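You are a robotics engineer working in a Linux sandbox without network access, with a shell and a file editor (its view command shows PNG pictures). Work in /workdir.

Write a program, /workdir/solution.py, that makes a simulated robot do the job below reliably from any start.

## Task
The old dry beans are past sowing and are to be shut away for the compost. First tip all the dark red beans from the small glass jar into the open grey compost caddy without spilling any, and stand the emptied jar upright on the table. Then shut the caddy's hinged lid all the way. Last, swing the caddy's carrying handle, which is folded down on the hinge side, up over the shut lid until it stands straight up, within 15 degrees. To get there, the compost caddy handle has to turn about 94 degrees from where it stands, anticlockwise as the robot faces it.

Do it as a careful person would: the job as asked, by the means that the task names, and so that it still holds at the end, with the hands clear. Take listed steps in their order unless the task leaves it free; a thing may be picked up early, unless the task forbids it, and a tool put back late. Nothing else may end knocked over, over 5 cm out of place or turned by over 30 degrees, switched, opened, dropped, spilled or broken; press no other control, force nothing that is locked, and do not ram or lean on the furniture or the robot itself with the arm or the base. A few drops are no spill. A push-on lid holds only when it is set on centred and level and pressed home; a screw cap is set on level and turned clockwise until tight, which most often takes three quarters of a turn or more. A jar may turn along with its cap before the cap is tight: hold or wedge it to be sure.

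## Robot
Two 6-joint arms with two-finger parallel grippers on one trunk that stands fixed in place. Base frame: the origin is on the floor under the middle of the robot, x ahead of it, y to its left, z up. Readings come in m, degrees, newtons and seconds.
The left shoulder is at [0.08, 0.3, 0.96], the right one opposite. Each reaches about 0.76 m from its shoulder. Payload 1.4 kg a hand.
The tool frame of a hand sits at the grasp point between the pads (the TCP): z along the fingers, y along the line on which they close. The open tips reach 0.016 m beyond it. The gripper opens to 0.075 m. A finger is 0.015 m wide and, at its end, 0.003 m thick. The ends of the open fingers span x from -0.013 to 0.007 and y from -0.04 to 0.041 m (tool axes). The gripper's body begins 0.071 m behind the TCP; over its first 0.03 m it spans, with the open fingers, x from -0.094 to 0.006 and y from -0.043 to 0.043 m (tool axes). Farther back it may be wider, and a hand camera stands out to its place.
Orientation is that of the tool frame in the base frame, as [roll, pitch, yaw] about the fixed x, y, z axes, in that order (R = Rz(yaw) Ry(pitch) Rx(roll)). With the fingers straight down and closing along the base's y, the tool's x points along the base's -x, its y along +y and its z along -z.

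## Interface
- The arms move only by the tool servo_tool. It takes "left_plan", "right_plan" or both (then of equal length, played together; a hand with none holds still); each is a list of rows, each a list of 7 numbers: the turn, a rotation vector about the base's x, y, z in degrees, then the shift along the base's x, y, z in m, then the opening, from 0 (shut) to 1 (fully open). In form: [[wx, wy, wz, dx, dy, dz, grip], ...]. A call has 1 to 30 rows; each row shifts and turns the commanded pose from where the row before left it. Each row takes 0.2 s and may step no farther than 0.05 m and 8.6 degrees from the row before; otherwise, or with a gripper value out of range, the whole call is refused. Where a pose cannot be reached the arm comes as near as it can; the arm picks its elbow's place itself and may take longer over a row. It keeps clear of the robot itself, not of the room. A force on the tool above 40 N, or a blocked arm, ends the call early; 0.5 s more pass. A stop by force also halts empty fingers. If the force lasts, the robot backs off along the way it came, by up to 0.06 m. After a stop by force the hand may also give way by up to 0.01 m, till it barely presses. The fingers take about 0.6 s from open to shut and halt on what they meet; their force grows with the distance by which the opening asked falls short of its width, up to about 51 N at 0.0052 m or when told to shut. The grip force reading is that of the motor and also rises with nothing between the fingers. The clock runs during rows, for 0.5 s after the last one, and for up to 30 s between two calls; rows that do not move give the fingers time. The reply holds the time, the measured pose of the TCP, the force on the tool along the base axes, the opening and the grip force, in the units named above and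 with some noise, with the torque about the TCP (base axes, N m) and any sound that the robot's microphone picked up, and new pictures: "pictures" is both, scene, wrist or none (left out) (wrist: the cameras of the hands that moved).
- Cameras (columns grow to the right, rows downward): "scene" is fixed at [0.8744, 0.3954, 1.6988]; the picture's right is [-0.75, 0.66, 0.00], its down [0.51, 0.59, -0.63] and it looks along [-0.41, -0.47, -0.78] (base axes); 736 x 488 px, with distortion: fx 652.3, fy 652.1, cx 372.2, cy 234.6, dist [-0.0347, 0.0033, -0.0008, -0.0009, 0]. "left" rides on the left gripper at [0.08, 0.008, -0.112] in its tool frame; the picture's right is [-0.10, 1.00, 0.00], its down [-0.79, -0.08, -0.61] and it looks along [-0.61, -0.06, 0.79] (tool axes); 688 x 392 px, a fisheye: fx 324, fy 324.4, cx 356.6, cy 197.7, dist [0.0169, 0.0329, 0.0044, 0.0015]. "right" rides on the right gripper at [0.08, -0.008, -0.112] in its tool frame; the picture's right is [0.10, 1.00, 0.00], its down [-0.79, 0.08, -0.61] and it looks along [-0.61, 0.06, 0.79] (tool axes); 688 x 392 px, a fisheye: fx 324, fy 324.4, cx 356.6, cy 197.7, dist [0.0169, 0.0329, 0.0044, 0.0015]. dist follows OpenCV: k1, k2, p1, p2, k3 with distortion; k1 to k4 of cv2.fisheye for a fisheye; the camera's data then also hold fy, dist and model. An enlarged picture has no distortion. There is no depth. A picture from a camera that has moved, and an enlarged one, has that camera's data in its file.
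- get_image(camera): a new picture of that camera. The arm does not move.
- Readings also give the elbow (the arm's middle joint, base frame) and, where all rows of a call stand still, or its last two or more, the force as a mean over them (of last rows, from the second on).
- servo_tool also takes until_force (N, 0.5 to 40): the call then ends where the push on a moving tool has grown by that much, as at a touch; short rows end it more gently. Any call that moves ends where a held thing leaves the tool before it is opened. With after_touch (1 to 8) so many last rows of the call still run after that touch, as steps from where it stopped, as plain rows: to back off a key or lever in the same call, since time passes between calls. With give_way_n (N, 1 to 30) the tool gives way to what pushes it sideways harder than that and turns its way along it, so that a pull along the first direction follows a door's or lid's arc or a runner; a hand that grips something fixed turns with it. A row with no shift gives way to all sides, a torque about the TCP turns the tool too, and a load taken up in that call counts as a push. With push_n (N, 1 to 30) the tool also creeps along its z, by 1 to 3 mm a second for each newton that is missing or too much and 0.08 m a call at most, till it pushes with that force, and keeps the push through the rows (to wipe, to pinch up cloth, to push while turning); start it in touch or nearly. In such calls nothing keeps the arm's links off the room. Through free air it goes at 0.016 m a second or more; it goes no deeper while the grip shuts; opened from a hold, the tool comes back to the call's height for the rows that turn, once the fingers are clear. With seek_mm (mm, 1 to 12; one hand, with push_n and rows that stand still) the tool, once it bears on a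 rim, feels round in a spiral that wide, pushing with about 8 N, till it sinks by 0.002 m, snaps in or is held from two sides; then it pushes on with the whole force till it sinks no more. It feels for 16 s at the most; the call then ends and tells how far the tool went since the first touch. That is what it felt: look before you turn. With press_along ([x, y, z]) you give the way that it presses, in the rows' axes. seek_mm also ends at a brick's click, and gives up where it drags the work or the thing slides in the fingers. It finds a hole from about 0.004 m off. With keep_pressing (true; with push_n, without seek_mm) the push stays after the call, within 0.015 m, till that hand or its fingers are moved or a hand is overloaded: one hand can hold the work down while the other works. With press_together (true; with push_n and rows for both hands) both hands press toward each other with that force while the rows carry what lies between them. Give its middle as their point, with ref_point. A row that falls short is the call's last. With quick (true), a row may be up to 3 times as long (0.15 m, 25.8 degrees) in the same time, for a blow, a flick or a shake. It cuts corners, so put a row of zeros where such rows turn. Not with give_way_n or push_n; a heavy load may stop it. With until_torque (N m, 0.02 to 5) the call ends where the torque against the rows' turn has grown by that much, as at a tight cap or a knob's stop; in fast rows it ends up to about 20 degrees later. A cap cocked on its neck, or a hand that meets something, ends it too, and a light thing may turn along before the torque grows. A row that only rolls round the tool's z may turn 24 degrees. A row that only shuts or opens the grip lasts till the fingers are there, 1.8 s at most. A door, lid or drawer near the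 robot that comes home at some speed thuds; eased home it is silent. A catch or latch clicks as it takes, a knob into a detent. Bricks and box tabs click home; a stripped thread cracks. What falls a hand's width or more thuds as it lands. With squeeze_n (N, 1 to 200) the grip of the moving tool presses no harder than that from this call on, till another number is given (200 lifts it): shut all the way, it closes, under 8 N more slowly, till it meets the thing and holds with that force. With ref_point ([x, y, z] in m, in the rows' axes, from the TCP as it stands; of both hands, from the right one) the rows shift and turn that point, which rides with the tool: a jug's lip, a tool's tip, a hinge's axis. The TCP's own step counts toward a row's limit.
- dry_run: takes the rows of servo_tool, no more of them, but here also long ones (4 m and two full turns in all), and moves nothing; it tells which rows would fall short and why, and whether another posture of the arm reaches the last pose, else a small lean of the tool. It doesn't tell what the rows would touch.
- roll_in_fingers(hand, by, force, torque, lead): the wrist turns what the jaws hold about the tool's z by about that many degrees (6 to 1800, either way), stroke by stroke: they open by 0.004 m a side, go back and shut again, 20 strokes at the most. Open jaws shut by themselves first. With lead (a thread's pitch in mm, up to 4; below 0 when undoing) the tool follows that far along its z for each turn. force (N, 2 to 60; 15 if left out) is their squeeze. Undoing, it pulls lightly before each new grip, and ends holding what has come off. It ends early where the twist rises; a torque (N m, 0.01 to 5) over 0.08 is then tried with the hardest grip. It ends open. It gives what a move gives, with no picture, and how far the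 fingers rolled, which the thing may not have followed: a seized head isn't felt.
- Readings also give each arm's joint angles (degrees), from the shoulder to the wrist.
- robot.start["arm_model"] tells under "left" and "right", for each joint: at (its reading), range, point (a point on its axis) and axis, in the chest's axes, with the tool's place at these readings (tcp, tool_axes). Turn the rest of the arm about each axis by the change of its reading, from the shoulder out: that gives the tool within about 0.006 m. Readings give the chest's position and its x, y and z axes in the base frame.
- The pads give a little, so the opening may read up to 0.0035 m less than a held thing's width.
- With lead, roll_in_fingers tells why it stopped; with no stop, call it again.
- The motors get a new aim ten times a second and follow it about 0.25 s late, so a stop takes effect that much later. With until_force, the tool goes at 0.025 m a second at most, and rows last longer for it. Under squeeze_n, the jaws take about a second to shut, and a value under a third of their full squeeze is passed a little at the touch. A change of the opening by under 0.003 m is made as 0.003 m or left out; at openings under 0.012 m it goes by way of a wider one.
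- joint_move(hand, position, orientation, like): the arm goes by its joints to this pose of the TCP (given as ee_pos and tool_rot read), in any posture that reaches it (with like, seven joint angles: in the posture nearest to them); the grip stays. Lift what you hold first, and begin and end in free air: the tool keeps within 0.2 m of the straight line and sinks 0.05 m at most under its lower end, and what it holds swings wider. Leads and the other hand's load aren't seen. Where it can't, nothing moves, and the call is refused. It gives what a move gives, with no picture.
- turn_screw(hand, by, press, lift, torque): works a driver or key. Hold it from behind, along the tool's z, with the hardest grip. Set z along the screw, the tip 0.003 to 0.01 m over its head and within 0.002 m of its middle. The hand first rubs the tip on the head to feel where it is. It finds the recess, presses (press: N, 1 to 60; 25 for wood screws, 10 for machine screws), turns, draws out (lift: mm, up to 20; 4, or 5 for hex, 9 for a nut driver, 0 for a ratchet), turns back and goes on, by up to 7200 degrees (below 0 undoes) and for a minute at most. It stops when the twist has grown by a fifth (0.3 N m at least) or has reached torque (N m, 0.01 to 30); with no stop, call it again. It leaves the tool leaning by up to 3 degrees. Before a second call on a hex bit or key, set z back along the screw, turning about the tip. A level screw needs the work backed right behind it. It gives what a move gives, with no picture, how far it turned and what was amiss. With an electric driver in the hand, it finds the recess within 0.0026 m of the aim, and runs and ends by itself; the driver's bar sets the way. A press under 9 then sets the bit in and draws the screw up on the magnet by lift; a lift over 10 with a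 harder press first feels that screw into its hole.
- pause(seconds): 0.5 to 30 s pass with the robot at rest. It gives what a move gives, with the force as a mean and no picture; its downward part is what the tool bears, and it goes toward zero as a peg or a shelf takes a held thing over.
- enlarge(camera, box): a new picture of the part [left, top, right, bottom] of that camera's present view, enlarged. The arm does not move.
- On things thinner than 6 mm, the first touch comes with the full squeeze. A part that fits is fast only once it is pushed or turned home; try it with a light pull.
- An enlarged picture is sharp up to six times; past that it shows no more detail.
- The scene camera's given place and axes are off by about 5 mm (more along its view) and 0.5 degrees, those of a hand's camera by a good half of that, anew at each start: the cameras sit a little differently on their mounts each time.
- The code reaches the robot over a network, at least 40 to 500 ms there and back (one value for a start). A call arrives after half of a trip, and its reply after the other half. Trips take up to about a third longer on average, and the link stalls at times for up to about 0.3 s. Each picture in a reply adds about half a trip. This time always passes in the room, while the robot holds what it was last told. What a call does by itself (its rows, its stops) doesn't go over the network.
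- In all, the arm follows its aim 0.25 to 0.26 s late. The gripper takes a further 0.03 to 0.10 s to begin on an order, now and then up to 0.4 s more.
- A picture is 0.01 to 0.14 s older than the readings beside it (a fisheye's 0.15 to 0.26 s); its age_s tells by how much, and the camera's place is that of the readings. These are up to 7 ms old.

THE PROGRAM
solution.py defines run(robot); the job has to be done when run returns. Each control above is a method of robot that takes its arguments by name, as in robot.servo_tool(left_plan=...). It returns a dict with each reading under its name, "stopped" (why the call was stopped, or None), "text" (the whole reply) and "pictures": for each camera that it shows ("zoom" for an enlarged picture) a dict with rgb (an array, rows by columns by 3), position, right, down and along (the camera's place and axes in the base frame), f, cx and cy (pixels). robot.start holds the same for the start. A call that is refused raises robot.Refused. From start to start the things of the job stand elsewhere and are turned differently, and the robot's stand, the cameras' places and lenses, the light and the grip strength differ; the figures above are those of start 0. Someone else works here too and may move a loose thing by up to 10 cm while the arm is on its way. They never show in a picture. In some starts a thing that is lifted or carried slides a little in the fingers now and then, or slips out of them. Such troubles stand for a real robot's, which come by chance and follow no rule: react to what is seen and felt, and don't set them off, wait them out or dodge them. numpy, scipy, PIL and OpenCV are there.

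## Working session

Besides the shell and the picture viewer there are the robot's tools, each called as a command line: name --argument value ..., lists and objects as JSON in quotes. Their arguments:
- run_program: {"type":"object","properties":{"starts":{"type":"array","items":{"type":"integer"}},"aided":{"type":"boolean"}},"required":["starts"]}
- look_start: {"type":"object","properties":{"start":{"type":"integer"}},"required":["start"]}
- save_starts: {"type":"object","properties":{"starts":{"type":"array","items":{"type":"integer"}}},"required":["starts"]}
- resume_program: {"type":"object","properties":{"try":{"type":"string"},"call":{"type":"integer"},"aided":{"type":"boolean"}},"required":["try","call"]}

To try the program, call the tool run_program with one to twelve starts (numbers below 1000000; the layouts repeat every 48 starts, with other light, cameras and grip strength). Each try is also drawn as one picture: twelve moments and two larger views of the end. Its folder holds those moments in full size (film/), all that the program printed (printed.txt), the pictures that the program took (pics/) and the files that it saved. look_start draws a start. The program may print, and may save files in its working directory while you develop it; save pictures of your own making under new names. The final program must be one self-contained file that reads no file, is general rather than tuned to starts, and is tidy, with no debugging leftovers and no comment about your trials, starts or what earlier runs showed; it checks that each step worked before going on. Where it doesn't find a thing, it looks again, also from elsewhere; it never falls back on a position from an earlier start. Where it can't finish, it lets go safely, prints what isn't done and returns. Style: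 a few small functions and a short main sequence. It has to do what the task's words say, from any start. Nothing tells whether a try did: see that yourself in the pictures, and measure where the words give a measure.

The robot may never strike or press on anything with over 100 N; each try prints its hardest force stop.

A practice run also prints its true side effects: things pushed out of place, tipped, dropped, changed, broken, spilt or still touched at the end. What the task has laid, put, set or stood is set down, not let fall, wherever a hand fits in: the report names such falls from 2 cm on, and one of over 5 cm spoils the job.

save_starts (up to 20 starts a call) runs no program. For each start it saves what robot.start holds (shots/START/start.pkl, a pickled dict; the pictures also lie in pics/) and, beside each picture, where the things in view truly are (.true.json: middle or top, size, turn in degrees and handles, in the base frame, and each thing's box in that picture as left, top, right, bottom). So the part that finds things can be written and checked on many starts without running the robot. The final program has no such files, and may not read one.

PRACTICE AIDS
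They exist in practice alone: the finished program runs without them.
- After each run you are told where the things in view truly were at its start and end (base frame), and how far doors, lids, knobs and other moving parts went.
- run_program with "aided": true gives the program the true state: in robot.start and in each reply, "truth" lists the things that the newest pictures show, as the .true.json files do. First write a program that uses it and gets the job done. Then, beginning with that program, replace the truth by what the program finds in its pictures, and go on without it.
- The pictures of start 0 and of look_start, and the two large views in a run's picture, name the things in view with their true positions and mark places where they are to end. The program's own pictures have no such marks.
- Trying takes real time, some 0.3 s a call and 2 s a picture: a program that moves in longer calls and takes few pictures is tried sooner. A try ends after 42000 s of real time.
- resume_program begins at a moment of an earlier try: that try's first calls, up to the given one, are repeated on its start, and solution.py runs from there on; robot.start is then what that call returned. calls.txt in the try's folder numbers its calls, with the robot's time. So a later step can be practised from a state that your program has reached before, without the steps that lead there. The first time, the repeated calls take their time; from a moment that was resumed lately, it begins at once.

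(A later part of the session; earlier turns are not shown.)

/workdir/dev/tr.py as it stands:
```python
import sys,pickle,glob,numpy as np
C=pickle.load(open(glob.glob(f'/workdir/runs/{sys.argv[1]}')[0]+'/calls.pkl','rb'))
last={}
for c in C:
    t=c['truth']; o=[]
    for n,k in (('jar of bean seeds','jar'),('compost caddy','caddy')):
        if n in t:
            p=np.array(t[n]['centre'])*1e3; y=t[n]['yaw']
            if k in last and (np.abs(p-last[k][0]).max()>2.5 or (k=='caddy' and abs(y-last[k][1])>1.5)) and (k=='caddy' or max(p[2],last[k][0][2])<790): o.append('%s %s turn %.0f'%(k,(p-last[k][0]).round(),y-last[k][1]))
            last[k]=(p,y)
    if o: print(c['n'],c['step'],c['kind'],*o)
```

run_program --starts '[50,51,52,53,54,55,56,57,58,59,61,62]' --aided true

```text
start 50: the program ran to its end; ended at 848 s after 330 calls; force stops 0; side effects: none; picture: runs/026_start50/film.png
truly, at the start (base frame, m): jar of bean seeds middle [0.767, -0.062, 0.783], turned 50.0 degrees; compost caddy middle [0.587, 0.121, 0.834], turned -138.0 degrees; patio table top [0.718, 0.103, 0.74], turned -45.0 degrees; compost caddy lid middle [0.674, 0.024, 1.019], turned to 108.0 degrees (shut 0.0, open 108.0); compost caddy handle middle [0.65, 0.051, 0.893], turned to -94.0 degrees (shut -94.0, open 94.0); garden trowel middle [0.647, 0.358, 0.755], turned -37.0 degrees; watering can middle [0.332, 0.53, 0.846], turned 135.0 degrees; sponge middle [0.152, 0.385, 0.756]; leaf stalk middle [0.65, 0.54, 1.02], turned to -0.0 degrees (shut 0.0, open 60.0); elephant ear plant middle [0.778, 0.452, 0.898], turned -45.0 degrees; grey clay pot middle [0.777, 0.453, 0.812], turned -45.0 degrees; elephant ear bulb middle [0.443, 0.717, 0.789],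 turned 115.0 degrees
truly, at the end (base frame, m): jar of bean seeds middle [0.703, -0.079, 0.783], turned 50.0 degrees; compost caddy middle [0.587, 0.121, 0.834], turned -138.0 degrees; patio table top [0.718, 0.103, 0.74], turned -45.0 degrees; compost caddy lid middle [0.674, 0.024, 1.019], turned to 108.0 degrees (shut 0.0, open 108.0); compost caddy handle middle [0.65, 0.051, 0.893], turned to -94.0 degrees (shut -94.0, open 94.0); watering can middle [0.332, 0.53, 0.846], turned 135.0 degrees; sponge middle [0.152, 0.385, 0.756]
truly, parts that move: compost caddy lid turns from 0 (shut) to 108 (open) degrees: 108 at the start, 108 to 108 on the way, 108 at the end; compost caddy handle turns from -94 (shut) to 94 (open) degrees: -94 at the start, -94 to -94 on the way, -94 at the end; leaf stalk turns from 0 (shut) to 60 (open) degrees: -0 at the start, -0 to -0 on the way, -0 at the end; leaf stalk turns from 0 (shut) to 60 (open) degrees: -0 at the start, -0 to -0 on the way, -0 at the end; leaf stalk turns from 0 (shut) to 60 (open) degrees: 0 at the start, 0 to 0 on the way, 0 at the end
tip_beans: the jar doesn't stand where the hand expects it
tip_beans: the jar doesn't stand where the hand expects it
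tip_beans: the jar doesn't stand where the hand expects it
tip_beans: the jar doesn't stand where the hand expects it
tip_beans: the jar doesn't stand where the hand expects it
CUT

start 51: the program ran to its end; ended at 244 s after 93 calls; force stops 0; side effects: none; picture: runs/026_start51/film.png
truly, at the start (base frame, m): jar of bean seeds middle [0.687, -0.183, 0.783], turned 32.0 degrees; compost caddy middle [0.629, 0.084, 0.834], turned 153.0 degrees; patio table top [0.682, 0.138, 0.74], turned -45.0 degrees; compost caddy lid middle [0.57, -0.033, 1.019], turned to 108.0 degrees (shut 0.0, open 108.0); compost caddy handle middle [0.587, 0.0, 0.893], turned to -94.0 degrees (shut -94.0, open 94.0); garden trowel middle [0.612, 0.393, 0.755], turned -37.0 degrees; watering can middle [0.297, 0.566, 0.846], turned 135.0 degrees; sponge middle [0.117, 0.421, 0.756]; leaf stalk middle [0.615, 0.575, 1.02], turned to -0.0 degrees (shut 0.0, open 60.0); elephant ear plant middle [0.743, 0.488, 0.898], turned -45.0 degrees; grey clay pot middle [0.742, 0.488, 0.812], turned -45.0 degrees
truly, at the end (base frame, m): jar of bean seeds middle [0.701, -0.182, 0.783], turned 29.0 degrees; compost caddy middle [0.639, 0.083, 0.834], turned 153.0 degrees; patio table top [0.682, 0.138, 0.74], turned -45.0 degrees; compost caddy lid middle [0.64, 0.083, 0.935], turned to -0.0 degrees (shut 0.0, open 108.0); compost caddy handle middle [0.638, 0.08, 0.994], turned to -1.7 degrees (shut -94.0, open 94.0); watering can middle [0.297, 0.566, 0.846], turned 135.0 degrees; leaf stalk middle [0.615, 0.575, 1.02], turned to -0.0 degrees (shut 0.0, open 60.0); sponge middle [0.117, 0.421, 0.756]
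truly, parts that move: compost caddy lid turns from 0 (shut) to 108 (open) degrees: 108 at the start, -0 to 108 on the way, -0 at the end; compost caddy handle turns from -94 (shut) to 94 (open) degrees: -94 at the start, -94 to -1.7 on the way, -1.7 at the end; leaf stalk turns from 0 (shut) to 60 (open) degrees: -0 at the start, -0 to -0 on the way, -0 at the end; leaf stalk turns from 0 (shut) to 60 (open) degrees: -0 at the start, -0 to -0 on the way, -0 at the end; leaf stalk turns from 0 (shut) to 60 (open) degrees: 0 at the start, 0 to 0 on the way, 0 at the end; leaf stalk turns from 0 (shut) to 60 (open) degrees: -0 at the start, -0 to -0 on the way, -0 at the end; leaf stalk turns from 0 (shut) to 60 (open) degrees: 0 at the start, 0 to 0 on the way, 0 at the end

start 52: the program ran to its end; ended at 259 s after 119 calls; force stops 0; side effects: none; picture: runs/026_start52/film.png
truly, at the start (base frame, m): jar of bean seeds middle [0.8, -0.129, 0.783], turned 133.0 degrees; compost caddy middle [0.506, 0.1, 0.834], turned 173.0 degrees; patio table top [0.718, 0.103, 0.74], turned -45.0 degrees; compost caddy lid middle [0.489, -0.029, 1.019], turned to 108.0 degrees (shut 0.0, open 108.0); compost caddy handle middle [0.494, 0.007, 0.893], turned to -94.0 degrees (shut -94.0, open 94.0); garden trowel middle [0.647, 0.358, 0.755], turned -37.0 degrees; watering can middle [0.332, 0.53, 0.846], turned 135.0 degrees; sponge middle [0.152, 0.385, 0.756]; leaf stalk middle [0.65, 0.54, 1.02], turned to -0.0 degrees (shut 0.0, open 60.0); elephant ear plant middle [0.778, 0.452, 0.898], turned -45.0 degrees; grey clay pot middle [0.777, 0.453, 0.812], turned -45.0 degrees; elephant ear bulb middle [0.443, 0.717, 0.789], turned 115.0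 degrees
truly, at the end (base frame, m): jar of bean seeds middle [0.731, -0.142, 0.783], turned 126.0 degrees; compost caddy middle [0.506, 0.1, 0.834], turned 172.0 degrees; patio table top [0.718, 0.103, 0.74], turned -45.0 degrees; compost caddy lid middle [0.506, 0.101, 0.935], turned to -0.0 degrees (shut 0.0, open 108.0); compost caddy handle middle [0.505, 0.098, 0.994], turned to -1.5 degrees (shut -94.0, open 94.0); sponge middle [0.152, 0.385, 0.756]
truly, parts that move: compost caddy lid turns from 0 (shut) to 108 (open) degrees: 108 at the start, -0 to 108 on the way, -0 at the end; compost caddy handle turns from -94 (shut) to 94 (open) degrees: -94 at the start, -94 to -1.5 on the way, -1.5 at the end; leaf stalk turns from 0 (shut) to 60 (open) degrees: -0 at the start, -0 to -0 on the way, -0 at the end

start 53: the program ran to its end; ended at 205 s after 92 calls; force stops 0; side effects: none; picture: runs/026_start53/film.png
truly, at the start (base frame, m): jar of bean seeds middle [0.665, -0.083, 0.783], turned 155.0 degrees; compost caddy middle [0.458, 0.184, 0.834], turned 35.0 degrees; patio table top [0.647, 0.173, 0.74], turned -45.0 degrees; compost caddy lid middle [0.384, 0.292, 1.019], turned to 108.0 degrees (shut 0.0, open 108.0); compost caddy handle middle [0.405, 0.262, 0.893], turned to -94.0 degrees (shut -94.0, open 94.0); sponge middle [0.081, 0.456, 0.756]; watering can middle [0.262, 0.601, 0.846], turned 135.0 degrees; garden trowel middle [0.577, 0.428, 0.755], turned -37.0 degrees; leaf stalk middle [0.579, 0.61, 1.02], turned to -0.0 degrees (shut 0.0, open 60.0); elephant ear bulb middle [0.373, 0.788, 0.789], turned 115.0 degrees; elephant ear plant middle [0.707, 0.523, 0.898], turned -45.0 degrees;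 grey clay pot middle [0.707, 0.524, 0.812], turned -45.0 degrees
truly, at the end (base frame, m): jar of bean seeds middle [0.671, -0.081, 0.783], turned 155.0 degrees; compost caddy middle [0.458, 0.184, 0.834], turned 35.0 degrees; patio table top [0.647, 0.173, 0.74], turned -45.0 degrees; compost caddy lid middle [0.459, 0.183, 0.935], turned to -0.0 degrees (shut 0.0, open 108.0); compost caddy handle middle [0.456, 0.187, 0.994], turned to -2.5 degrees (shut -94.0, open 94.0); watering can middle [0.262, 0.601, 0.846], turned 135.0 degrees; leaf stalk middle [0.579, 0.61, 1.02], turned to -0.0 degrees (shut 0.0, open 60.0); sponge middle [0.081, 0.456, 0.756]
truly, parts that move: compost caddy lid turns from 0 (shut) to 108 (open) degrees: 108 at the start, -0 to 108 on the way, -0 at the end; compost caddy handle turns from -94 (shut) to 94 (open) degrees: -94 at the start, -94 to -2.5 on the way, -2.5 at the end; leaf stalk turns from 0 (shut) to 60 (open) degrees: -0 at the start, -0 to -0 on the way, -0 at the end; leaf stalk turns from 0 (shut) to 60 (open) degrees: -0 at the start, -0 to -0 on the way, -0 at the end; leaf stalk turns from 0 (shut) to 60 (open) degrees: -0 at the start, -0 to -0 on the way, -0 at the end; leaf stalk turns from 0 (shut) to 60 (open) degrees: 0 at the start, 0 to 0 on the way, 0 at the end

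start 54: the program ran to its end; ended at 289 s after 127 calls; force stops 0; side effects: none; picture: runs/026_start54/film.png
truly, at the start (base frame, m): jar of bean seeds middle [0.791, -0.144, 0.783], turned 50.0 degrees; compost caddy middle [0.497, 0.105, 0.834], turned 59.0 degrees; patio table top [0.682, 0.138, 0.74], turned -45.0 degrees; compost caddy lid middle [0.385, 0.171, 1.019], turned to 108.0 degrees (shut 0.0, open 108.0); compost caddy handle middle [0.417, 0.153, 0.893], turned to -94.0 degrees (shut -94.0, open 94.0); garden trowel middle [0.612, 0.393, 0.755], turned -37.0 degrees; elephant ear plant middle [0.743, 0.488, 0.898], turned -45.0 degrees; grey clay pot middle [0.742, 0.488, 0.812], turned -45.0 degrees; leaf stalk middle [0.615, 0.575, 1.02], turned to -0.0 degrees (shut 0.0, open 60.0); watering can middle [0.297, 0.566, 0.846], turned 135.0 degrees; glass jar middle [0.89, 0.439, 0.827], turned -45.0 degrees
truly, at the end (base frame, m): jar of bean seeds middle [0.749, -0.152, 0.783], turned 34.0 degrees; compost caddy middle [0.497, 0.105, 0.834], turned 59.0 degrees; patio table top [0.682, 0.138, 0.74], turned -45.0 degrees; compost caddy lid middle [0.498, 0.105, 0.935], turned to -0.0 degrees (shut 0.0, open 108.0); compost caddy handle middle [0.494, 0.108, 0.994], turned to -2.7 degrees (shut -94.0, open 94.0); watering can middle [0.297, 0.566, 0.846], turned 135.0 degrees; sponge middle [0.117, 0.421, 0.756]; leaf stalk middle [0.615, 0.575, 1.02], turned to -0.0 degrees (shut 0.0, open 60.0)
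truly, parts that move: compost caddy lid turns from 0 (shut) to 108 (open) degrees: 108 at the start, -0 to 108 on the way, -0 at the end; compost caddy handle turns from -94 (shut) to 94 (open) degrees: -94 at the start, -94 to -2.7 on the way, -2.7 at the end; leaf stalk turns from 0 (shut) to 60 (open) degrees: -0 at the start, -0 to -0 on the way, -0 at the end; leaf stalk turns from 0 (shut) to 60 (open) degrees: -0 at the start, -0 to -0 on the way, -0 at the end; leaf stalk turns from 0 (shut) to 60 (open) degrees: -0 at the start, -0 to -0 on the way, -0 at the end

start 55: the program ran to its end; ended at 237 s after 104 calls; force stops 0; side effects: none; picture: runs/026_start55/film.png
truly, at the start (base frame, m): jar of bean seeds middle [0.648, -0.176, 0.783], turned 24.0 degrees; compost caddy middle [0.574, 0.006, 0.834], turned -155.0 degrees; compost caddy lid middle [0.63, -0.112, 1.019], turned to 108.0 degrees (shut 0.0, open 108.0); compost caddy handle middle [0.614, -0.079, 0.893], turned to -94.0 degrees (shut -94.0, open 94.0); garden trowel middle [0.612, 0.393, 0.755], turned -37.0 degrees; watering can middle [0.297, 0.566, 0.846], turned 135.0 degrees; leaf stalk middle [0.615, 0.575, 1.02], turned to -0.0 degrees (shut 0.0, open 60.0); elephant ear plant middle [0.743, 0.488, 0.898], turned -45.0 degrees; grey clay pot middle [0.742, 0.488, 0.812], turned -45.0 degrees
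truly, at the end (base frame, m): jar of bean seeds middle [0.652, -0.178, 0.783], turned 18.0 degrees; compost caddy middle [0.574, 0.006, 0.834], turned -155.0 degrees; compost caddy lid middle [0.574, 0.007, 0.935], turned to -0.0 degrees (shut 0.0, open 108.0); compost caddy handle middle [0.576, 0.002, 0.994], turned to -2.7 degrees (shut -94.0, open 94.0); watering can middle [0.297, 0.566, 0.846], turned 135.0 degrees; leaf stalk middle [0.615, 0.575, 1.02], turned to -0.0 degrees (shut 0.0, open 60.0)
truly, parts that move: compost caddy lid turns from 0 (shut) to 108 (open) degrees: 108 at the start, -0 to 108 on the way, -0 at the end; compost caddy handle turns from -94 (shut) to 94 (open) degrees: -94 at the start, -94 to -2.7 on the way, -2.7 at the end; leaf stalk turns from 0 (shut) to 60 (open) degrees: -0 at the start, -0 to -0 on the way, -0 at the end; leaf stalk turns from 0 (shut) to 60 (open) degrees: -0 at the start, -0 to -0 on the way, -0 at the end; leaf stalk turns from 0 (shut) to 60 (open) degrees: 0 at the start, 0 to 0 on the way, 0 at the end

start 56: the program ran to its end; ended at 204 s after 88 calls; force stops 0; side effects: none; picture: runs/026_start56/film.png
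truly, at the start (base frame, m): jar of bean seeds middle [0.604, -0.233, 0.783], turned -80.0 degrees; compost caddy middle [0.554, 0.038, 0.834], turned 169.0 degrees; patio table top [0.682, 0.138, 0.74], turned -45.0 degrees; compost caddy lid middle [0.528, -0.09, 1.019], turned to 108.0 degrees (shut 0.0, open 108.0); compost caddy handle middle [0.535, -0.054, 0.893], turned to -94.0 degrees (shut -94.0, open 94.0); garden trowel middle [0.612, 0.393, 0.755], turned -37.0 degrees; watering can middle [0.297, 0.566, 0.846], turned 135.0 degrees; sponge middle [0.117, 0.421, 0.756]; leaf stalk middle [0.615, 0.575, 1.02], turned to -0.0 degrees (shut 0.0, open 60.0); elephant ear plant middle [0.743, 0.488, 0.898], turned -45.0 degrees; grey clay pot middle [0.742, 0.488, 0.812], turned -45.0 degrees
truly, at the end (base frame, m): jar of bean seeds middle [0.608, -0.236, 0.783], turned -81.0 degrees; compost caddy middle [0.555, 0.037, 0.834], turned 169.0 degrees; patio table top [0.682, 0.138, 0.74], turned -45.0 degrees; compost caddy lid middle [0.555, 0.038, 0.935], turned to -0.0 degrees (shut 0.0, open 108.0); compost caddy handle middle [0.555, 0.039, 0.994], turned to 0.9 degrees (shut -94.0, open 94.0); watering can middle [0.297, 0.566, 0.846], turned 135.0 degrees; sponge middle [0.117, 0.421, 0.756]; leaf stalk middle [0.615, 0.575, 1.02], turned to -0.0 degrees (shut 0.0, open 60.0)
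truly, parts that move: compost caddy lid turns from 0 (shut) to 108 (open) degrees: 108 at the start, -0 to 108 on the way, -0 at the end; compost caddy handle turns from -94 (shut) to 94 (open) degrees: -94 at the start, -94 to 0.9 on the way, 0.9 at the end; leaf stalk turns from 0 (shut) to 60 (open) degrees: -0 at the start, -0 to -0 on the way, -0 at the end

start 57: the program ran to its end; ended at 297 s after 129 calls; force stops 0; side effects: none; picture: runs/026_start57/film.png
truly, at the start (base frame, m): jar of bean seeds middle [0.77, -0.131, 0.783], turned 122.0 degrees; compost caddy middle [0.54, 0.037, 0.834], turned 50.0 degrees; patio table top [0.682, 0.138, 0.74], turned -45.0 degrees; compost caddy lid middle [0.439, 0.12, 1.019], turned to 108.0 degrees (shut 0.0, open 108.0); compost caddy handle middle [0.468, 0.097, 0.893], turned to -94.0 degrees (shut -94.0, open 94.0); garden trowel middle [0.612, 0.393, 0.755], turned -37.0 degrees; watering can middle [0.297, 0.566, 0.846], turned 135.0 degrees; leaf stalk middle [0.615, 0.575, 1.02], turned to -0.0 degrees (shut 0.0, open 60.0); elephant ear plant middle [0.743, 0.488, 0.898], turned -45.0 degrees; grey clay pot middle [0.742, 0.488, 0.812], turned -45.0 degrees
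truly, at the end (base frame, m): jar of bean seeds middle [0.715, -0.141, 0.783], turned 115.0 degrees; compost caddy middle [0.54, 0.038, 0.834], turned 51.0 degrees; patio table top [0.682, 0.138, 0.74], turned -45.0 degrees; compost caddy lid middle [0.541, 0.037, 0.935], turned to -0.0 degrees (shut 0.0, open 108.0); compost caddy handle middle [0.541, 0.037, 0.994], turned to 0.8 degrees (shut -94.0, open 94.0); watering can middle [0.297, 0.566, 0.846], turned 135.0 degrees; leaf stalk middle [0.615, 0.575, 1.02], turned to -0.0 degrees (shut 0.0, open 60.0)
truly, parts that move: compost caddy lid turns from 0 (shut) to 108 (open) degrees: 108 at the start, -0 to 108 on the way, -0 at the end; compost caddy handle turns from -94 (shut) to 94 (open) degrees: -94 at the start, -94 to 0.8 on the way, 0.8 at the end; leaf stalk turns from 0 (shut) to 60 (open) degrees: -0 at the start, -0 to -0 on the way, -0 at the end

start 58: the program ran to its end; ended at 270 s after 126 calls; force stops 0; side effects: none; picture: runs/026_start58/film.png
truly, at the start (base frame, m): jar of bean seeds middle [0.804, -0.183, 0.783], turned 42.0 degrees; compost caddy middle [0.57, 0.05, 0.834], turned -128.0 degrees; patio table top [0.718, 0.103, 0.74], turned -45.0 degrees; compost caddy lid middle [0.672, -0.031, 1.019], turned to 108.0 degrees (shut 0.0, open 108.0); compost caddy handle middle [0.643, -0.009, 0.893], turned to -94.0 degrees (shut -94.0, open 94.0); garden trowel middle [0.647, 0.358, 0.755], turned -37.0 degrees; watering can middle [0.332, 0.53, 0.846], turned 135.0 degrees; sponge middle [0.152, 0.385, 0.756]; leaf stalk middle [0.65, 0.54, 1.02], turned to -0.0 degrees (shut 0.0, open 60.0); elephant ear plant middle [0.778, 0.452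, 0.898], turned -45.0 degrees; grey clay pot middle [0.777, 0.453, 0.812], turned -45.0 degrees; elephant ear bulb middle [0.443, 0.717, 0.789], turned 115.0 degrees
truly, at the end (base frame, m): jar of bean seeds middle [0.742, -0.192, 0.783], turned 41.0 degrees; compost caddy middle [0.57, 0.05, 0.834], turned -128.0 degrees; patio table top [0.718, 0.103, 0.74], turned -45.0 degrees; compost caddy lid middle [0.569, 0.05, 0.935], turned to -0.0 degrees (shut 0.0, open 108.0); compost caddy handle middle [0.574, 0.046, 0.994], turned to -3.1 degrees (shut -94.0, open 94.0); watering can middle [0.332, 0.53, 0.846], turned 135.0 degrees; sponge middle [0.152, 0.385, 0.756]; leaf stalk middle [0.65, 0.54, 1.02], turned to -0.0 degrees (shut 0.0, open 60.0)
truly, parts that move: compost caddy lid turns from 0 (shut) to 108 (open) degrees: 108 at the start, -0 to 108 on the way, -0 at the end; compost caddy handle turns from -94 (shut) to 94 (open) degrees: -94 at the start, -94 to -3.1 on the way, -3.1 at the end; leaf stalk turns from 0 (shut) to 60 (open) degrees: -0 at the start, -0 to -0 on the way, -0 at the end

start 59: the program ran to its end; ended at 326 s after 154 calls; force stops 0; side effects: spilled 2 ml, and the words allow no drop; seed jar was dropped, not set down; something was spilt; picture: runs/026_start59/film.png
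truly, at the start (base frame, m): jar of bean seeds middle [0.75, 0.001, 0.783], turned 148.0 degrees; compost caddy middle [0.579, 0.181, 0.834], turned -163.0 degrees; patio table top [0.718, 0.173, 0.74], turned -45.0 degrees; compost caddy lid middle [0.617, 0.056, 1.019], turned to 108.0 degrees (shut 0.0, open 108.0); compost caddy handle middle [0.606, 0.091, 0.893], turned to -94.0 degrees (shut -94.0, open 94.0); garden trowel middle [0.647, 0.428, 0.755], turned -37.0 degrees; sponge middle [0.152, 0.456, 0.756]; watering can middle [0.332, 0.601, 0.846], turned 135.0 degrees; leaf stalk middle [0.65, 0.61, 1.02], turned to -0.0 degrees (shut 0.0, open 60.0); elephant ear plant middle [0.778, 0.523, 0.898], turned -45.0 degrees; grey clay pot middle [0.777, 0.524, 0.812], turned -45.0 degrees
truly, at the end (base frame, m): jar of bean seeds middle [0.737, -0.096, 0.783], turned 150.0 degrees; compost caddy middle [0.58, 0.181, 0.834], turned -163.0 degrees; patio table top [0.718, 0.173, 0.74], turned -45.0 degrees; compost caddy lid middle [0.58, 0.182, 0.935], turned to -0.0 degrees (shut 0.0, open 108.0); compost caddy handle middle [0.58, 0.181, 0.994], turned to 0.2 degrees (shut -94.0, open 94.0); watering can middle [0.332, 0.601, 0.846], turned 135.0 degrees; sponge middle [0.152, 0.456, 0.756]
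truly, parts that move: compost caddy lid turns from 0 (shut) to 108 (open) degrees: 108 at the start, -0 to 108 on the way, -0 at the end; compost caddy handle turns from -94 (shut) to 94 (open) degrees: -94 at the start, -94 to 0.2 on the way, 0.2 at the end; leaf stalk turns from 0 (shut) to 60 (open) degrees: -0 at the start, -0 to -0 on the way, 0 at the end; leaf stalk turns from 0 (shut) to 60 (open) degrees: 0 at the start, 0 to 0 on the way, 0 at the end; leaf stalk turns from 0 (shut) to 60 (open) degrees: -0 at the start, -0 to -0 on the way, -0 at the end; leaf stalk turns from 0 (shut) to 60 (open) degrees: -0 at the start, -0 to -0 on the way, -0 at the end
tip_beans: the right arm stopped in row 14 (right hand): the held thing left the tool; the commanded pose is n

start 61: the program ran to its end; ended at 241 s after 103 calls; force stops 0; side effects: none; picture: runs/026_start61/film.png
truly, at the start (base frame, m): jar of bean seeds middle [0.432, -0.3, 0.783], turned -50.0 degrees; compost caddy middle [0.562, 0.171, 0.834], turned 161.0 degrees; patio table top [0.68, 0.015, 0.74], turned -90.0 degrees; compost caddy lid middle [0.52, 0.048, 1.019], turned to 108.0 degrees (shut 0.0, open 108.0); compost caddy handle middle [0.531, 0.083, 0.893], turned to -94.0 degrees (shut -94.0, open 94.0); green mixing tub middle [0.51, -0.55, 0.776], turned -90.0 degrees; soil scoop middle [0.68, -0.32, 0.761], turned -80.0 degrees; sponge middle [0.48, 0.615, 0.756]; monstera plant label middle [0.77, -0.34, 0.741], turned -86.0 degrees; garden trowel middle [0.811, 0.245, 0.755], turned -82.0 degrees; money tree plant label middle [0.805, -0.34, 0.741], turned -91.0 degrees
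truly, at the end (base frame, m): jar of bean seeds middle [0.434, -0.311, 0.783], turned -56.0 degrees; compost caddy middle [0.562, 0.171, 0.834], turned 161.0 degrees; patio table top [0.68, 0.015, 0.74], turned -90.0 degrees; compost caddy lid middle [0.563, 0.172, 0.935], turned to -0.0 degrees (shut 0.0, open 108.0); compost caddy handle middle [0.561, 0.169, 0.994], turned to -1.8 degrees (shut -94.0, open 94.0)
truly, parts that move: compost caddy lid turns from 0 (shut) to 108 (open) degrees: 108 at the start, -0 to 108 on the way, -0 at the end; compost caddy handle turns from -94 (shut) to 94 (open) degrees: -94 at the start, -94 to -1.8 on the way, -1.8 at the end; leaf stalk turns from 0 (shut) to 60 (open) degrees: -0 at the start, -0 to -0 on the way, -0 at the end; leaf stalk turns from 0 (shut) to 60 (open) degrees: 0 at the start, 0 to 0 on the way, 0 at the end; leaf stalk turns from 0 (shut) to 60 (open) degrees: -0 at the start, -0 to -0 on the way, -0 at the end

start 62: the program ran to its end; ended at 234 s after 108 calls; force stops 0; side effects: none; picture: runs/026_start62/film.png
truly, at the start (base frame, m): jar of bean seeds middle [0.683, -0.103, 0.783], turned 72.0 degrees; compost caddy middle [0.63, 0.081, 0.834], turned -140.0 degrees; compost caddy lid middle [0.714, -0.019, 1.019], turned to 108.0 degrees (shut 0.0, open 108.0); compost caddy handle middle [0.69, 0.01, 0.893], turned to -94.0 degrees (shut -94.0, open 94.0); garden trowel middle [0.612, 0.393, 0.755], turned -37.0 degrees; watering can middle [0.297, 0.566, 0.846], turned 135.0 degrees; sponge middle [0.117, 0.421, 0.756]; leaf stalk middle [0.615, 0.575, 1.02], turned to -0.0 degrees (shut 0.0, open 60.0); elephant ear plant middle [0.743, 0.488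, 0.898], turned -45.0 degrees; grey clay pot middle [0.742, 0.488, 0.812], turned -45.0 degrees
truly, at the end (base frame, m): jar of bean seeds middle [0.68, -0.102, 0.783], turned 81.0 degrees; compost caddy middle [0.63, 0.082, 0.834], turned -140.0 degrees; compost caddy lid middle [0.629, 0.082, 0.935], turned to -0.0 degrees (shut 0.0, open 108.0); compost caddy handle middle [0.633, 0.077, 0.994], turned to -3.3 degrees (shut -94.0, open 94.0); watering can middle [0.297, 0.566, 0.846], turned 135.0 degrees; sponge middle [0.117, 0.421, 0.756]; leaf stalk middle [0.615, 0.575, 1.02], turned to -0.0 degrees (shut 0.0, open 60.0)
truly, parts that move: compost caddy lid turns from 0 (shut) to 108 (open) degrees: 108 at the start, -0 to 108 on the way, -0 at the end; compost caddy handle turns from -94 (shut) to 94 (open) degrees: -94 at the start, -94 to -3.3 on the way, -3.3 at the end; leaf stalk turns from 0 (shut) to 60 (open) degrees: -0 at the start, -0 to -0 on the way, -0 at the end; leaf stalk turns from 0 (shut) to 60 (open) degrees: -0 at the start, -0 to -0 on the way, -0 at the end; leaf stalk turns from 0 (shut) to 60 (open) degrees: -0 at the start, -0 to -0 on the way, -0 at the end; leaf stalk turns from 0 (shut) to 60 (open) degrees: 0 at the start, 0 to 0 on the way, 0 at the end
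```

```bash
cd /workdir/dev; python sm.py 026 | cut -c1-260; grep -v "route\|   settle" ../runs/026_start50/log.txt | cut -c1-130 | sed -n 5,45p
```

```text
## 50 (L2) jar0.66 cad-1.00 held-1.00 pitch [] beans [] pour [] settle max 5 handle []
    HITCH tip_beans the jar doesn't stand where the hand expects it
    HITCH tip_beans the jar doesn't stand where the hand expects it
    HITCH tip_beans the jar doesn't stand where the hand expects it
    HITCH tip_beans the jar doesn't stand where the hand expects it
    HITCH tip_beans the jar doesn't stand where the hand expects it
    moved: 23 tip_beans jar [-5 -2 5] turn 0
## 51 (L3) jar0.83 cad0.88 held0.88 pitch ['19', '20', '19'] beans ['44'] pour ['1.3'] settle max 4 handle [('-3.0', '-1.7'), ('-3.0', '-1.7')]
    moved: 48 stand_jar jar [ 4 1 -1] turn 0; 84 raise_handle caddy [8 0 0] turn 0
## 52 (L4) jar0.68 cad0.86 held0.88 pitch ['23', '21', '29'] beans ['0'] pour ['0.3'] settle max 6 handle [('-1.5', '-1.5'), ('-1.5', '-1.5')]
    moved: 21 tip_beans jar [-8 -2 4] turn 0; 27 tip_beans jar [4 0 0] turn 0
## 53 (L5) jar0.84 cad0.81 held0.85 pitch ['21', '16', '18'] beans ['0'] pour ['0.6'] settle max 5 handle [('-3.0', '-2.5'), ('-3.0', '-2.5')]
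## 54 (L6) jar0.73 cad0.80 held0.86 pitch ['19', '18', '23'] beans ['0'] pour ['0.7'] settle max 6 handle [('-83.6', '-2.7'), ('-4.5', '-2.7')]
    moved: 48 tip_beans jar [9 3 0] turn -17; 78 stand_jar jar [ 8 1 -3] turn -2
## 55 (L7) jar0.62 cad0.88 held0.85 pitch ['26', '29', '31'] beans ['0'] pour ['0.8'] settle max 6 handle [('-1.5', '-2.7'), ('-1.5', '-2.7')]
## 56 (L8) jar0.83 cad0.79 held0.86 pitch ['20', '22', '21'] beans ['0'] pour ['0.3'] settle max 5 handle [('1.5', '0.8'), ('1.5', '0.9')]
## 57 (L9) jar0.69 cad0.83 held0.86 pitch ['24', '24', '25'] beans ['0'] pour ['0.6'] settle max 6 handle [('-6.0', '-5.2'), ('1.5', '0.8'), ('0.0', '0.8')]
    moved: 79 stand_jar jar [-4 0 0] turn -6
## 58 (L10) jar0.84 cad0.83 held0.80 pitch ['22', '18', '16'] beans ['0'] pour ['0.6'] settle max 4 handle [('-3.0', '-3.1'), ('-3.0', '-3.1')]
    moved: 23 tip_beans jar [-6 -2 5] turn 0
## 59 (L11) jar0.74 cad0.87 held0.86 pitch ['20', '22', '22', '23'] beans ['0'] pour ['1.9', '2.1'] settle max 5 handle [('0.0', '0.2'), ('0.0', '0.2')]
    HITCH tip_beans the right arm stopped in row 14 (right hand): the held thing left the tool; the commanded pose is now the measured one
    moved: 21 tip_beans jar [-6 -2 5] turn 0
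## 61 (L13) jar0.85 cad0.74 held0.88 pitch ['20', '14', '18'] beans ['0'] pour ['0.8'] settle max 5 handle [('-1.5', '-1.8'), ('-1.5', '-1.8')]
    moved: 21 tip_beans jar [-4 -2 0] turn 0
## 62 (L14) jar0.58 cad0.85 held0.88 pitch ['18', '16', '17'] beans ['0'] pour ['1.0'] settle max 4 handle [('-3.0', '-3.3'), ('-3.0', '-3.3')]
    moved: 26 tip_beans jar [-7 0 1] turn 0; 58 stand_jar jar [ 0 -5 0] turn 8
 17.8 plan_grasp left 536.5
 17.8 plan_grasp right 2.9
 20.4 grip right 0.075 -> 0.075
 26.8 update 8 ['caddy', 'jar'] missing [] caddy [ 1 -4  0 -1] jar [ 2 -9  0] scores [0.55, 0.93]
 26.8 sight_jar 9 moved [  5  12 -13] err [  8   3 -13] inhand [-32  12 209] 0.66
 32.8 sight_jar 13 moved [7 3 8] err [14  6 -5] inhand [-17   0 103] 0.76
 32.8 plan_grasp right 11.8
 36.3 sight_jar 16 moved [5 3 4] err [19  9 -1] inhand [ 4  1 67] 0.85
 38.6 sight_jar 18 moved [  1  -2 -11] err [ 21   7 -12] inhand [18 -4 27] 0.89
 42.8 grip right 0 -> 0.0657
 42.8 sight_jar 22 moved [-10  -4   7] err [11  0 -5] inhand [ 7 -1 12] 0.86
 47.8 == set_down call 24
 57.2 == let_go call 28
 58.6 grip right 0.075 -> 0.075
 63.3 update 32 ['caddy', 'jar'] missing ['jar'] caddy [ 0 -4  0 -1] jar [11  0 -5] scores [0.55]
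 71.2 update 35 ['jar'] missing ['jar'] caddy [ 0 -4  0 -1] jar [11  0 -5] scores []
 76.1 update 37 ['jar'] missing ['jar'] caddy [ 0 -4  0 -1] jar [11  0 -5] scores [0.36]
 86.7 update 41 ['jar'] missing ['jar'] caddy [ 0 -4  0 -1] jar [11  0 -5] scores []
 97.7 update 45 ['jar'] missing ['jar'] caddy [ 0 -4  0 -1] jar [11  0 -5] scores [0.43]
109.6 update 49 ['jar'] missing ['jar'] caddy [ 0 -4  0 -1] jar [11  0 -5] scores []
119.8 update 53 ['jar'] missing ['jar'] caddy [ 0 -4  0 -1] jar [11  0 -5] scores [0.5]
128.9 update 57 ['jar'] missing ['jar'] caddy [ 0 -4  0 -1] jar [11  0 -5] scores []
138.5 update 61 ['jar'] missing ['jar'] caddy [ 0 -4  0 -1] jar [11  0 -5] scores [0.56]
149.2 update 65 ['jar'] missing ['jar'] caddy [ 0 -4  0 -1] jar [11  0 -5] scores []
160.5 update 69 ['jar'] missing ['jar'] caddy [ 0 -4  0 -1] jar [11  0 -5] scores [0.56]
173.1 update 73 ['jar'] missing [] caddy [ 0 -4  0 -1] jar [-496 -755    0] scores [0.63, 0.57, 0.57]
180.4 plan_grasp left 58261.7
180.4 plan_grasp right 0.1
181.9 grip right 0.075 -> 0.075
185.9 update 78 ['caddy', 'jar'] missing ['jar'] caddy [ 1 -4  0 -1] jar [-496 -755    0] scores [0.55]
185.9 HITCH tip_beans the jar doesn't stand where the hand expects it
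185.9 PRINT tip_beans: the jar doesn't stand where the hand expects it
185.9 == tip_beans call 79
185.9 update 80 ['caddy', 'jar'] missing ['jar'] caddy [ 1 -4  0 -1] jar [-496 -755    0] scores [0.55]
192.4 update 83 ['jar'] missing ['jar'] caddy [ 1 -4  0 -1] jar [-496 -755    0] scores []
197.3 update 85 ['jar'] missing ['jar'] caddy [ 1 -4  0 -1] jar [-496 -755    0] scores [0.48]
207.8 update 89 ['jar'] missing ['jar'] caddy [ 1 -4  0 -1] jar [-496 -755    0] scores []
218.8 update 93 ['jar'] missing ['jar'] caddy [ 1 -4  0 -1] jar [-496 -755    0] scores [0.39]
230.6 update 97 ['jar'] missing ['jar'] caddy [ 1 -4  0 -1] jar [-496 -755    0] scores []
240.8 update 101 ['jar'] missing ['jar'] caddy [ 1 -4  0 -1] jar [-496 -755    0] scores [0.52]
249.8 update 105 ['jar'] missing ['jar'] caddy [ 1 -4  0 -1] jar [-496 -755    0] scores []
```

```bash
cd /workdir/dev; grep -v "route" ../runs/026_start59/log.txt | cut -c1-190 | sed -n 5,100p | grep -v "settle.* 0 \[" | head -80
```

```text
 16.8 plan_grasp left 94.5
 16.8 plan_grasp right 3.0
 19.1 grip right 0.075 -> 0.075
 25.7 update 8 ['caddy', 'jar'] missing [] caddy [-3 -3  0  0] jar [-8 -1  0] scores [0.56, 0.85]
 25.7 sight_jar 9 moved [ 3 -1  8] err [-5 -2  8] inhand [-38   1 188] 0.98
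 31.2    settle [ 0 -1  6] -> [-1  0  1] 1 [ 0.1  0.6 -0.3 -0.1 -0.  -0. ]
 31.2 sight_jar 13 moved [ 6  3 -3] err [1 1 5] inhand [ -5   0 108] 1.07
 31.2 plan_grasp right 5.8
 33.5 sight_jar 15 moved [-1  1  0] err [-1  1  5] inhand [ 8  1 58] 1.09
 35.6 sight_jar 17 moved [-1 -1 -2] err [-1  0  3] inhand [15  0 12] 1.14
 38.3 grip right 0 -> 0.0675
 38.3 sight_jar 20 moved [3 0 2] err [2 1 5] inhand [11 -1 14] 1.08
 42.9    settle [ -1  -1 -12] -> [-1  0 -5] 1 [ 0.  -0.8  0.   0.2  0.   0. ]
 42.9 == set_down call 22
 45.8    settle [-1  0 -4] -> [0 0 0] 1 [-0.  -1.1  0.1  0.3  0.   0. ]
 52.9 == let_go call 27
 54.2 grip right 0.075 -> 0.075
 58.8 update 31 ['caddy', 'jar'] missing ['jar'] caddy [-3 -3  0  0] jar [2 5 5] scores [0.56]
 66.4 update 34 ['jar'] missing ['jar'] caddy [-3 -3  0  0] jar [2 5 5] scores []
 71.2 update 36 ['jar'] missing [] caddy [-3 -3  0  0] jar [24 10  0] scores [0.78, 0.51]
 76.9 plan_grasp left 32.4
 76.9 plan_grasp right 0.2
 78.4 grip right 0.075 -> 0.075
 84.5 update 41 ['caddy', 'jar'] missing ['jar'] caddy [-3 -3  0  0] jar [24 10  0] scores [0.57]
 84.5 sight_jar 42 moved [-20  -6   1] err [3 4 1] inhand [-33   7 166] 1.00
 89.6    settle [ 0 -2  5] -> [ 0 -1  0] 1 [ 0.1  0.6 -0.3 -0.1 -0.  -0. ]
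 89.6 sight_jar 46 moved [-9 -7  3] err [-5 -3  4] inhand [-17  -1  80] 1.10
 89.6 plan_grasp right 0.1
 91.7 sight_jar 48 moved [1 1 0] err [-4 -2  4] inhand [-6  0 49] 1.09
 93.7 sight_jar 50 moved [ 2  1 -1] err [-2 -1  2] inhand [5 1 3] 1.14
 96.3 grip right 0 -> 0.0675
 96.3 sight_jar 53 moved [1 0 1] err [-3 -1  3] inhand [ 5 -1  1] 1.13
100.5    settle [ 0 -1 -8] -> [-1 -1 -5] 1 [ 0.  -0.7  0.2  0.2  0.   0. ]
102.1    held jar err [-1 -1  6] tilt 0 0 w 0.0675
102.1 held: pitch 20 h 64 d -2 1.16
102.1 plan_pour 1.9 side [79. 78. 66. 47. 53.] gap 30
120.2    ! 58 ['heard: thud', 'stopped in row 14 (right hand): the held thing left the tool; the commanded pose is now the measured one']
120.2 HITCH tip_beans the right arm stopped in row 14 (right hand): the held thing left the tool; the commanded pose is now the measured one
120.2 PRINT tip_beans: the right arm stopped in row 14 (right hand): the held thing left the tool; the commanded pose is now the measured one
121.7 == let_go call 59
123.3 grip right 0.075 -> 0.075
127.8 == tip_beans call 62
127.8 update 63 ['caddy', 'jar'] missing [] caddy [-3 -3  0  0] jar [-6  0  0] scores [0.57, 1.05]
127.8 plan_grasp left 60.5
127.8 plan_grasp right 0.1
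129.9 grip right 0.075 -> 0.075
133.1 update 66 ['caddy', 'jar'] missing [] caddy [-3 -3  0  0] jar [-6  2  0] scores [0.56, 1.03]
133.1 sight_jar 67 moved [ 6 -3  5] err [ 0 -1  5] inhand [-46  -1 181] 0.94
138.3    settle [ 0 -1  6] -> [0 0 0] 1 [ 0.   0.7 -0.3 -0.1  0.   0. ]
138.3 sight_jar 71 moved [ 8  0 -2] err [ 7 -1  3] inhand [-20  -2  98] 1.07
138.3 plan_grasp right 0.1
140.6 sight_jar 73 moved [-5 -1  1] err [ 2 -2  4] inhand [-3 -1 40] 1.07
142.4 sight_jar 75 moved [ 0 -1  0] err [ 3 -3  4] inhand [ 5 -1  2] 1.16
144.7    settle [0 1 3] -> [1 1 2] 1 [-0.   0.9 -0.3 -0.1 -0.  -0. ]
146.0 grip right 0 -> 0.0678
146.0 sight_jar 79 moved [ 0 -1  0] err [ 2 -5  4] inhand [ 5 -2  1] 1.19
150.4    settle [ 0  0 -9] -> [ 0  0 -3] 1 [-0.  -0.7  0.1  0.2 -0.  -0. ]
152.0    held jar err [ 3 -1  7] tilt 0 1 w 0.0678
152.0 held: pitch 22 h 66 d 2 1.17
152.0 plan_pour 2.1 side [79. 80. 67. 49. 52.] gap 30
176.0    settle [-1 -5  8] -> [-1  0  2] 1 [ 0.2  0.7  0.  -0.3  0.  -0.1]
176.0    held jar err [-4 -3  3] tilt 65 67 w 0.067
176.0 update 87 ['caddy'] missing [] caddy [-3 -3  0 -1] jar None scores [0.57]
176.0    held jar err [-4 -3  3] tilt 65 67 w 0.067
176.0 held: pitch 22 h 68 d 1 1.14
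176.0 sight_caddy 88 turn [-2.  1.  0.] 1.04
176.0    lined_up [-7 18  9] err [-10  15   9  -1]
217.2    held jar err [2 3 3] tilt 1 7 w 0.0662
217.2 held: pitch 23 h 66 d 3 0.86
217.2 bean_area 0 mm2
217.2 == stand_jar call 98
217.2 == set_down call 98
220.1    settle [ 0 -1  8] -> [-1 -1  1] 1 [ 0.1  0.7 -0.3 -0.3  0.   0. ]
226.2 == let_go call 103
227.5 grip right 0.075 -> 0.075
232.1 sight_jar 107 moved [ 8 -1  0] err [6 2 5] inhand [ 28  -3 131] 0.74
232.1 == nudge_lid call 107
232.1 update 108 ['caddy'] missing [] caddy [-3 -3  0  0] jar [-2  2  4] scores [0.56]
232.1 plan_nudge left 2.4
232.1 plan_nudge right 0.1
```

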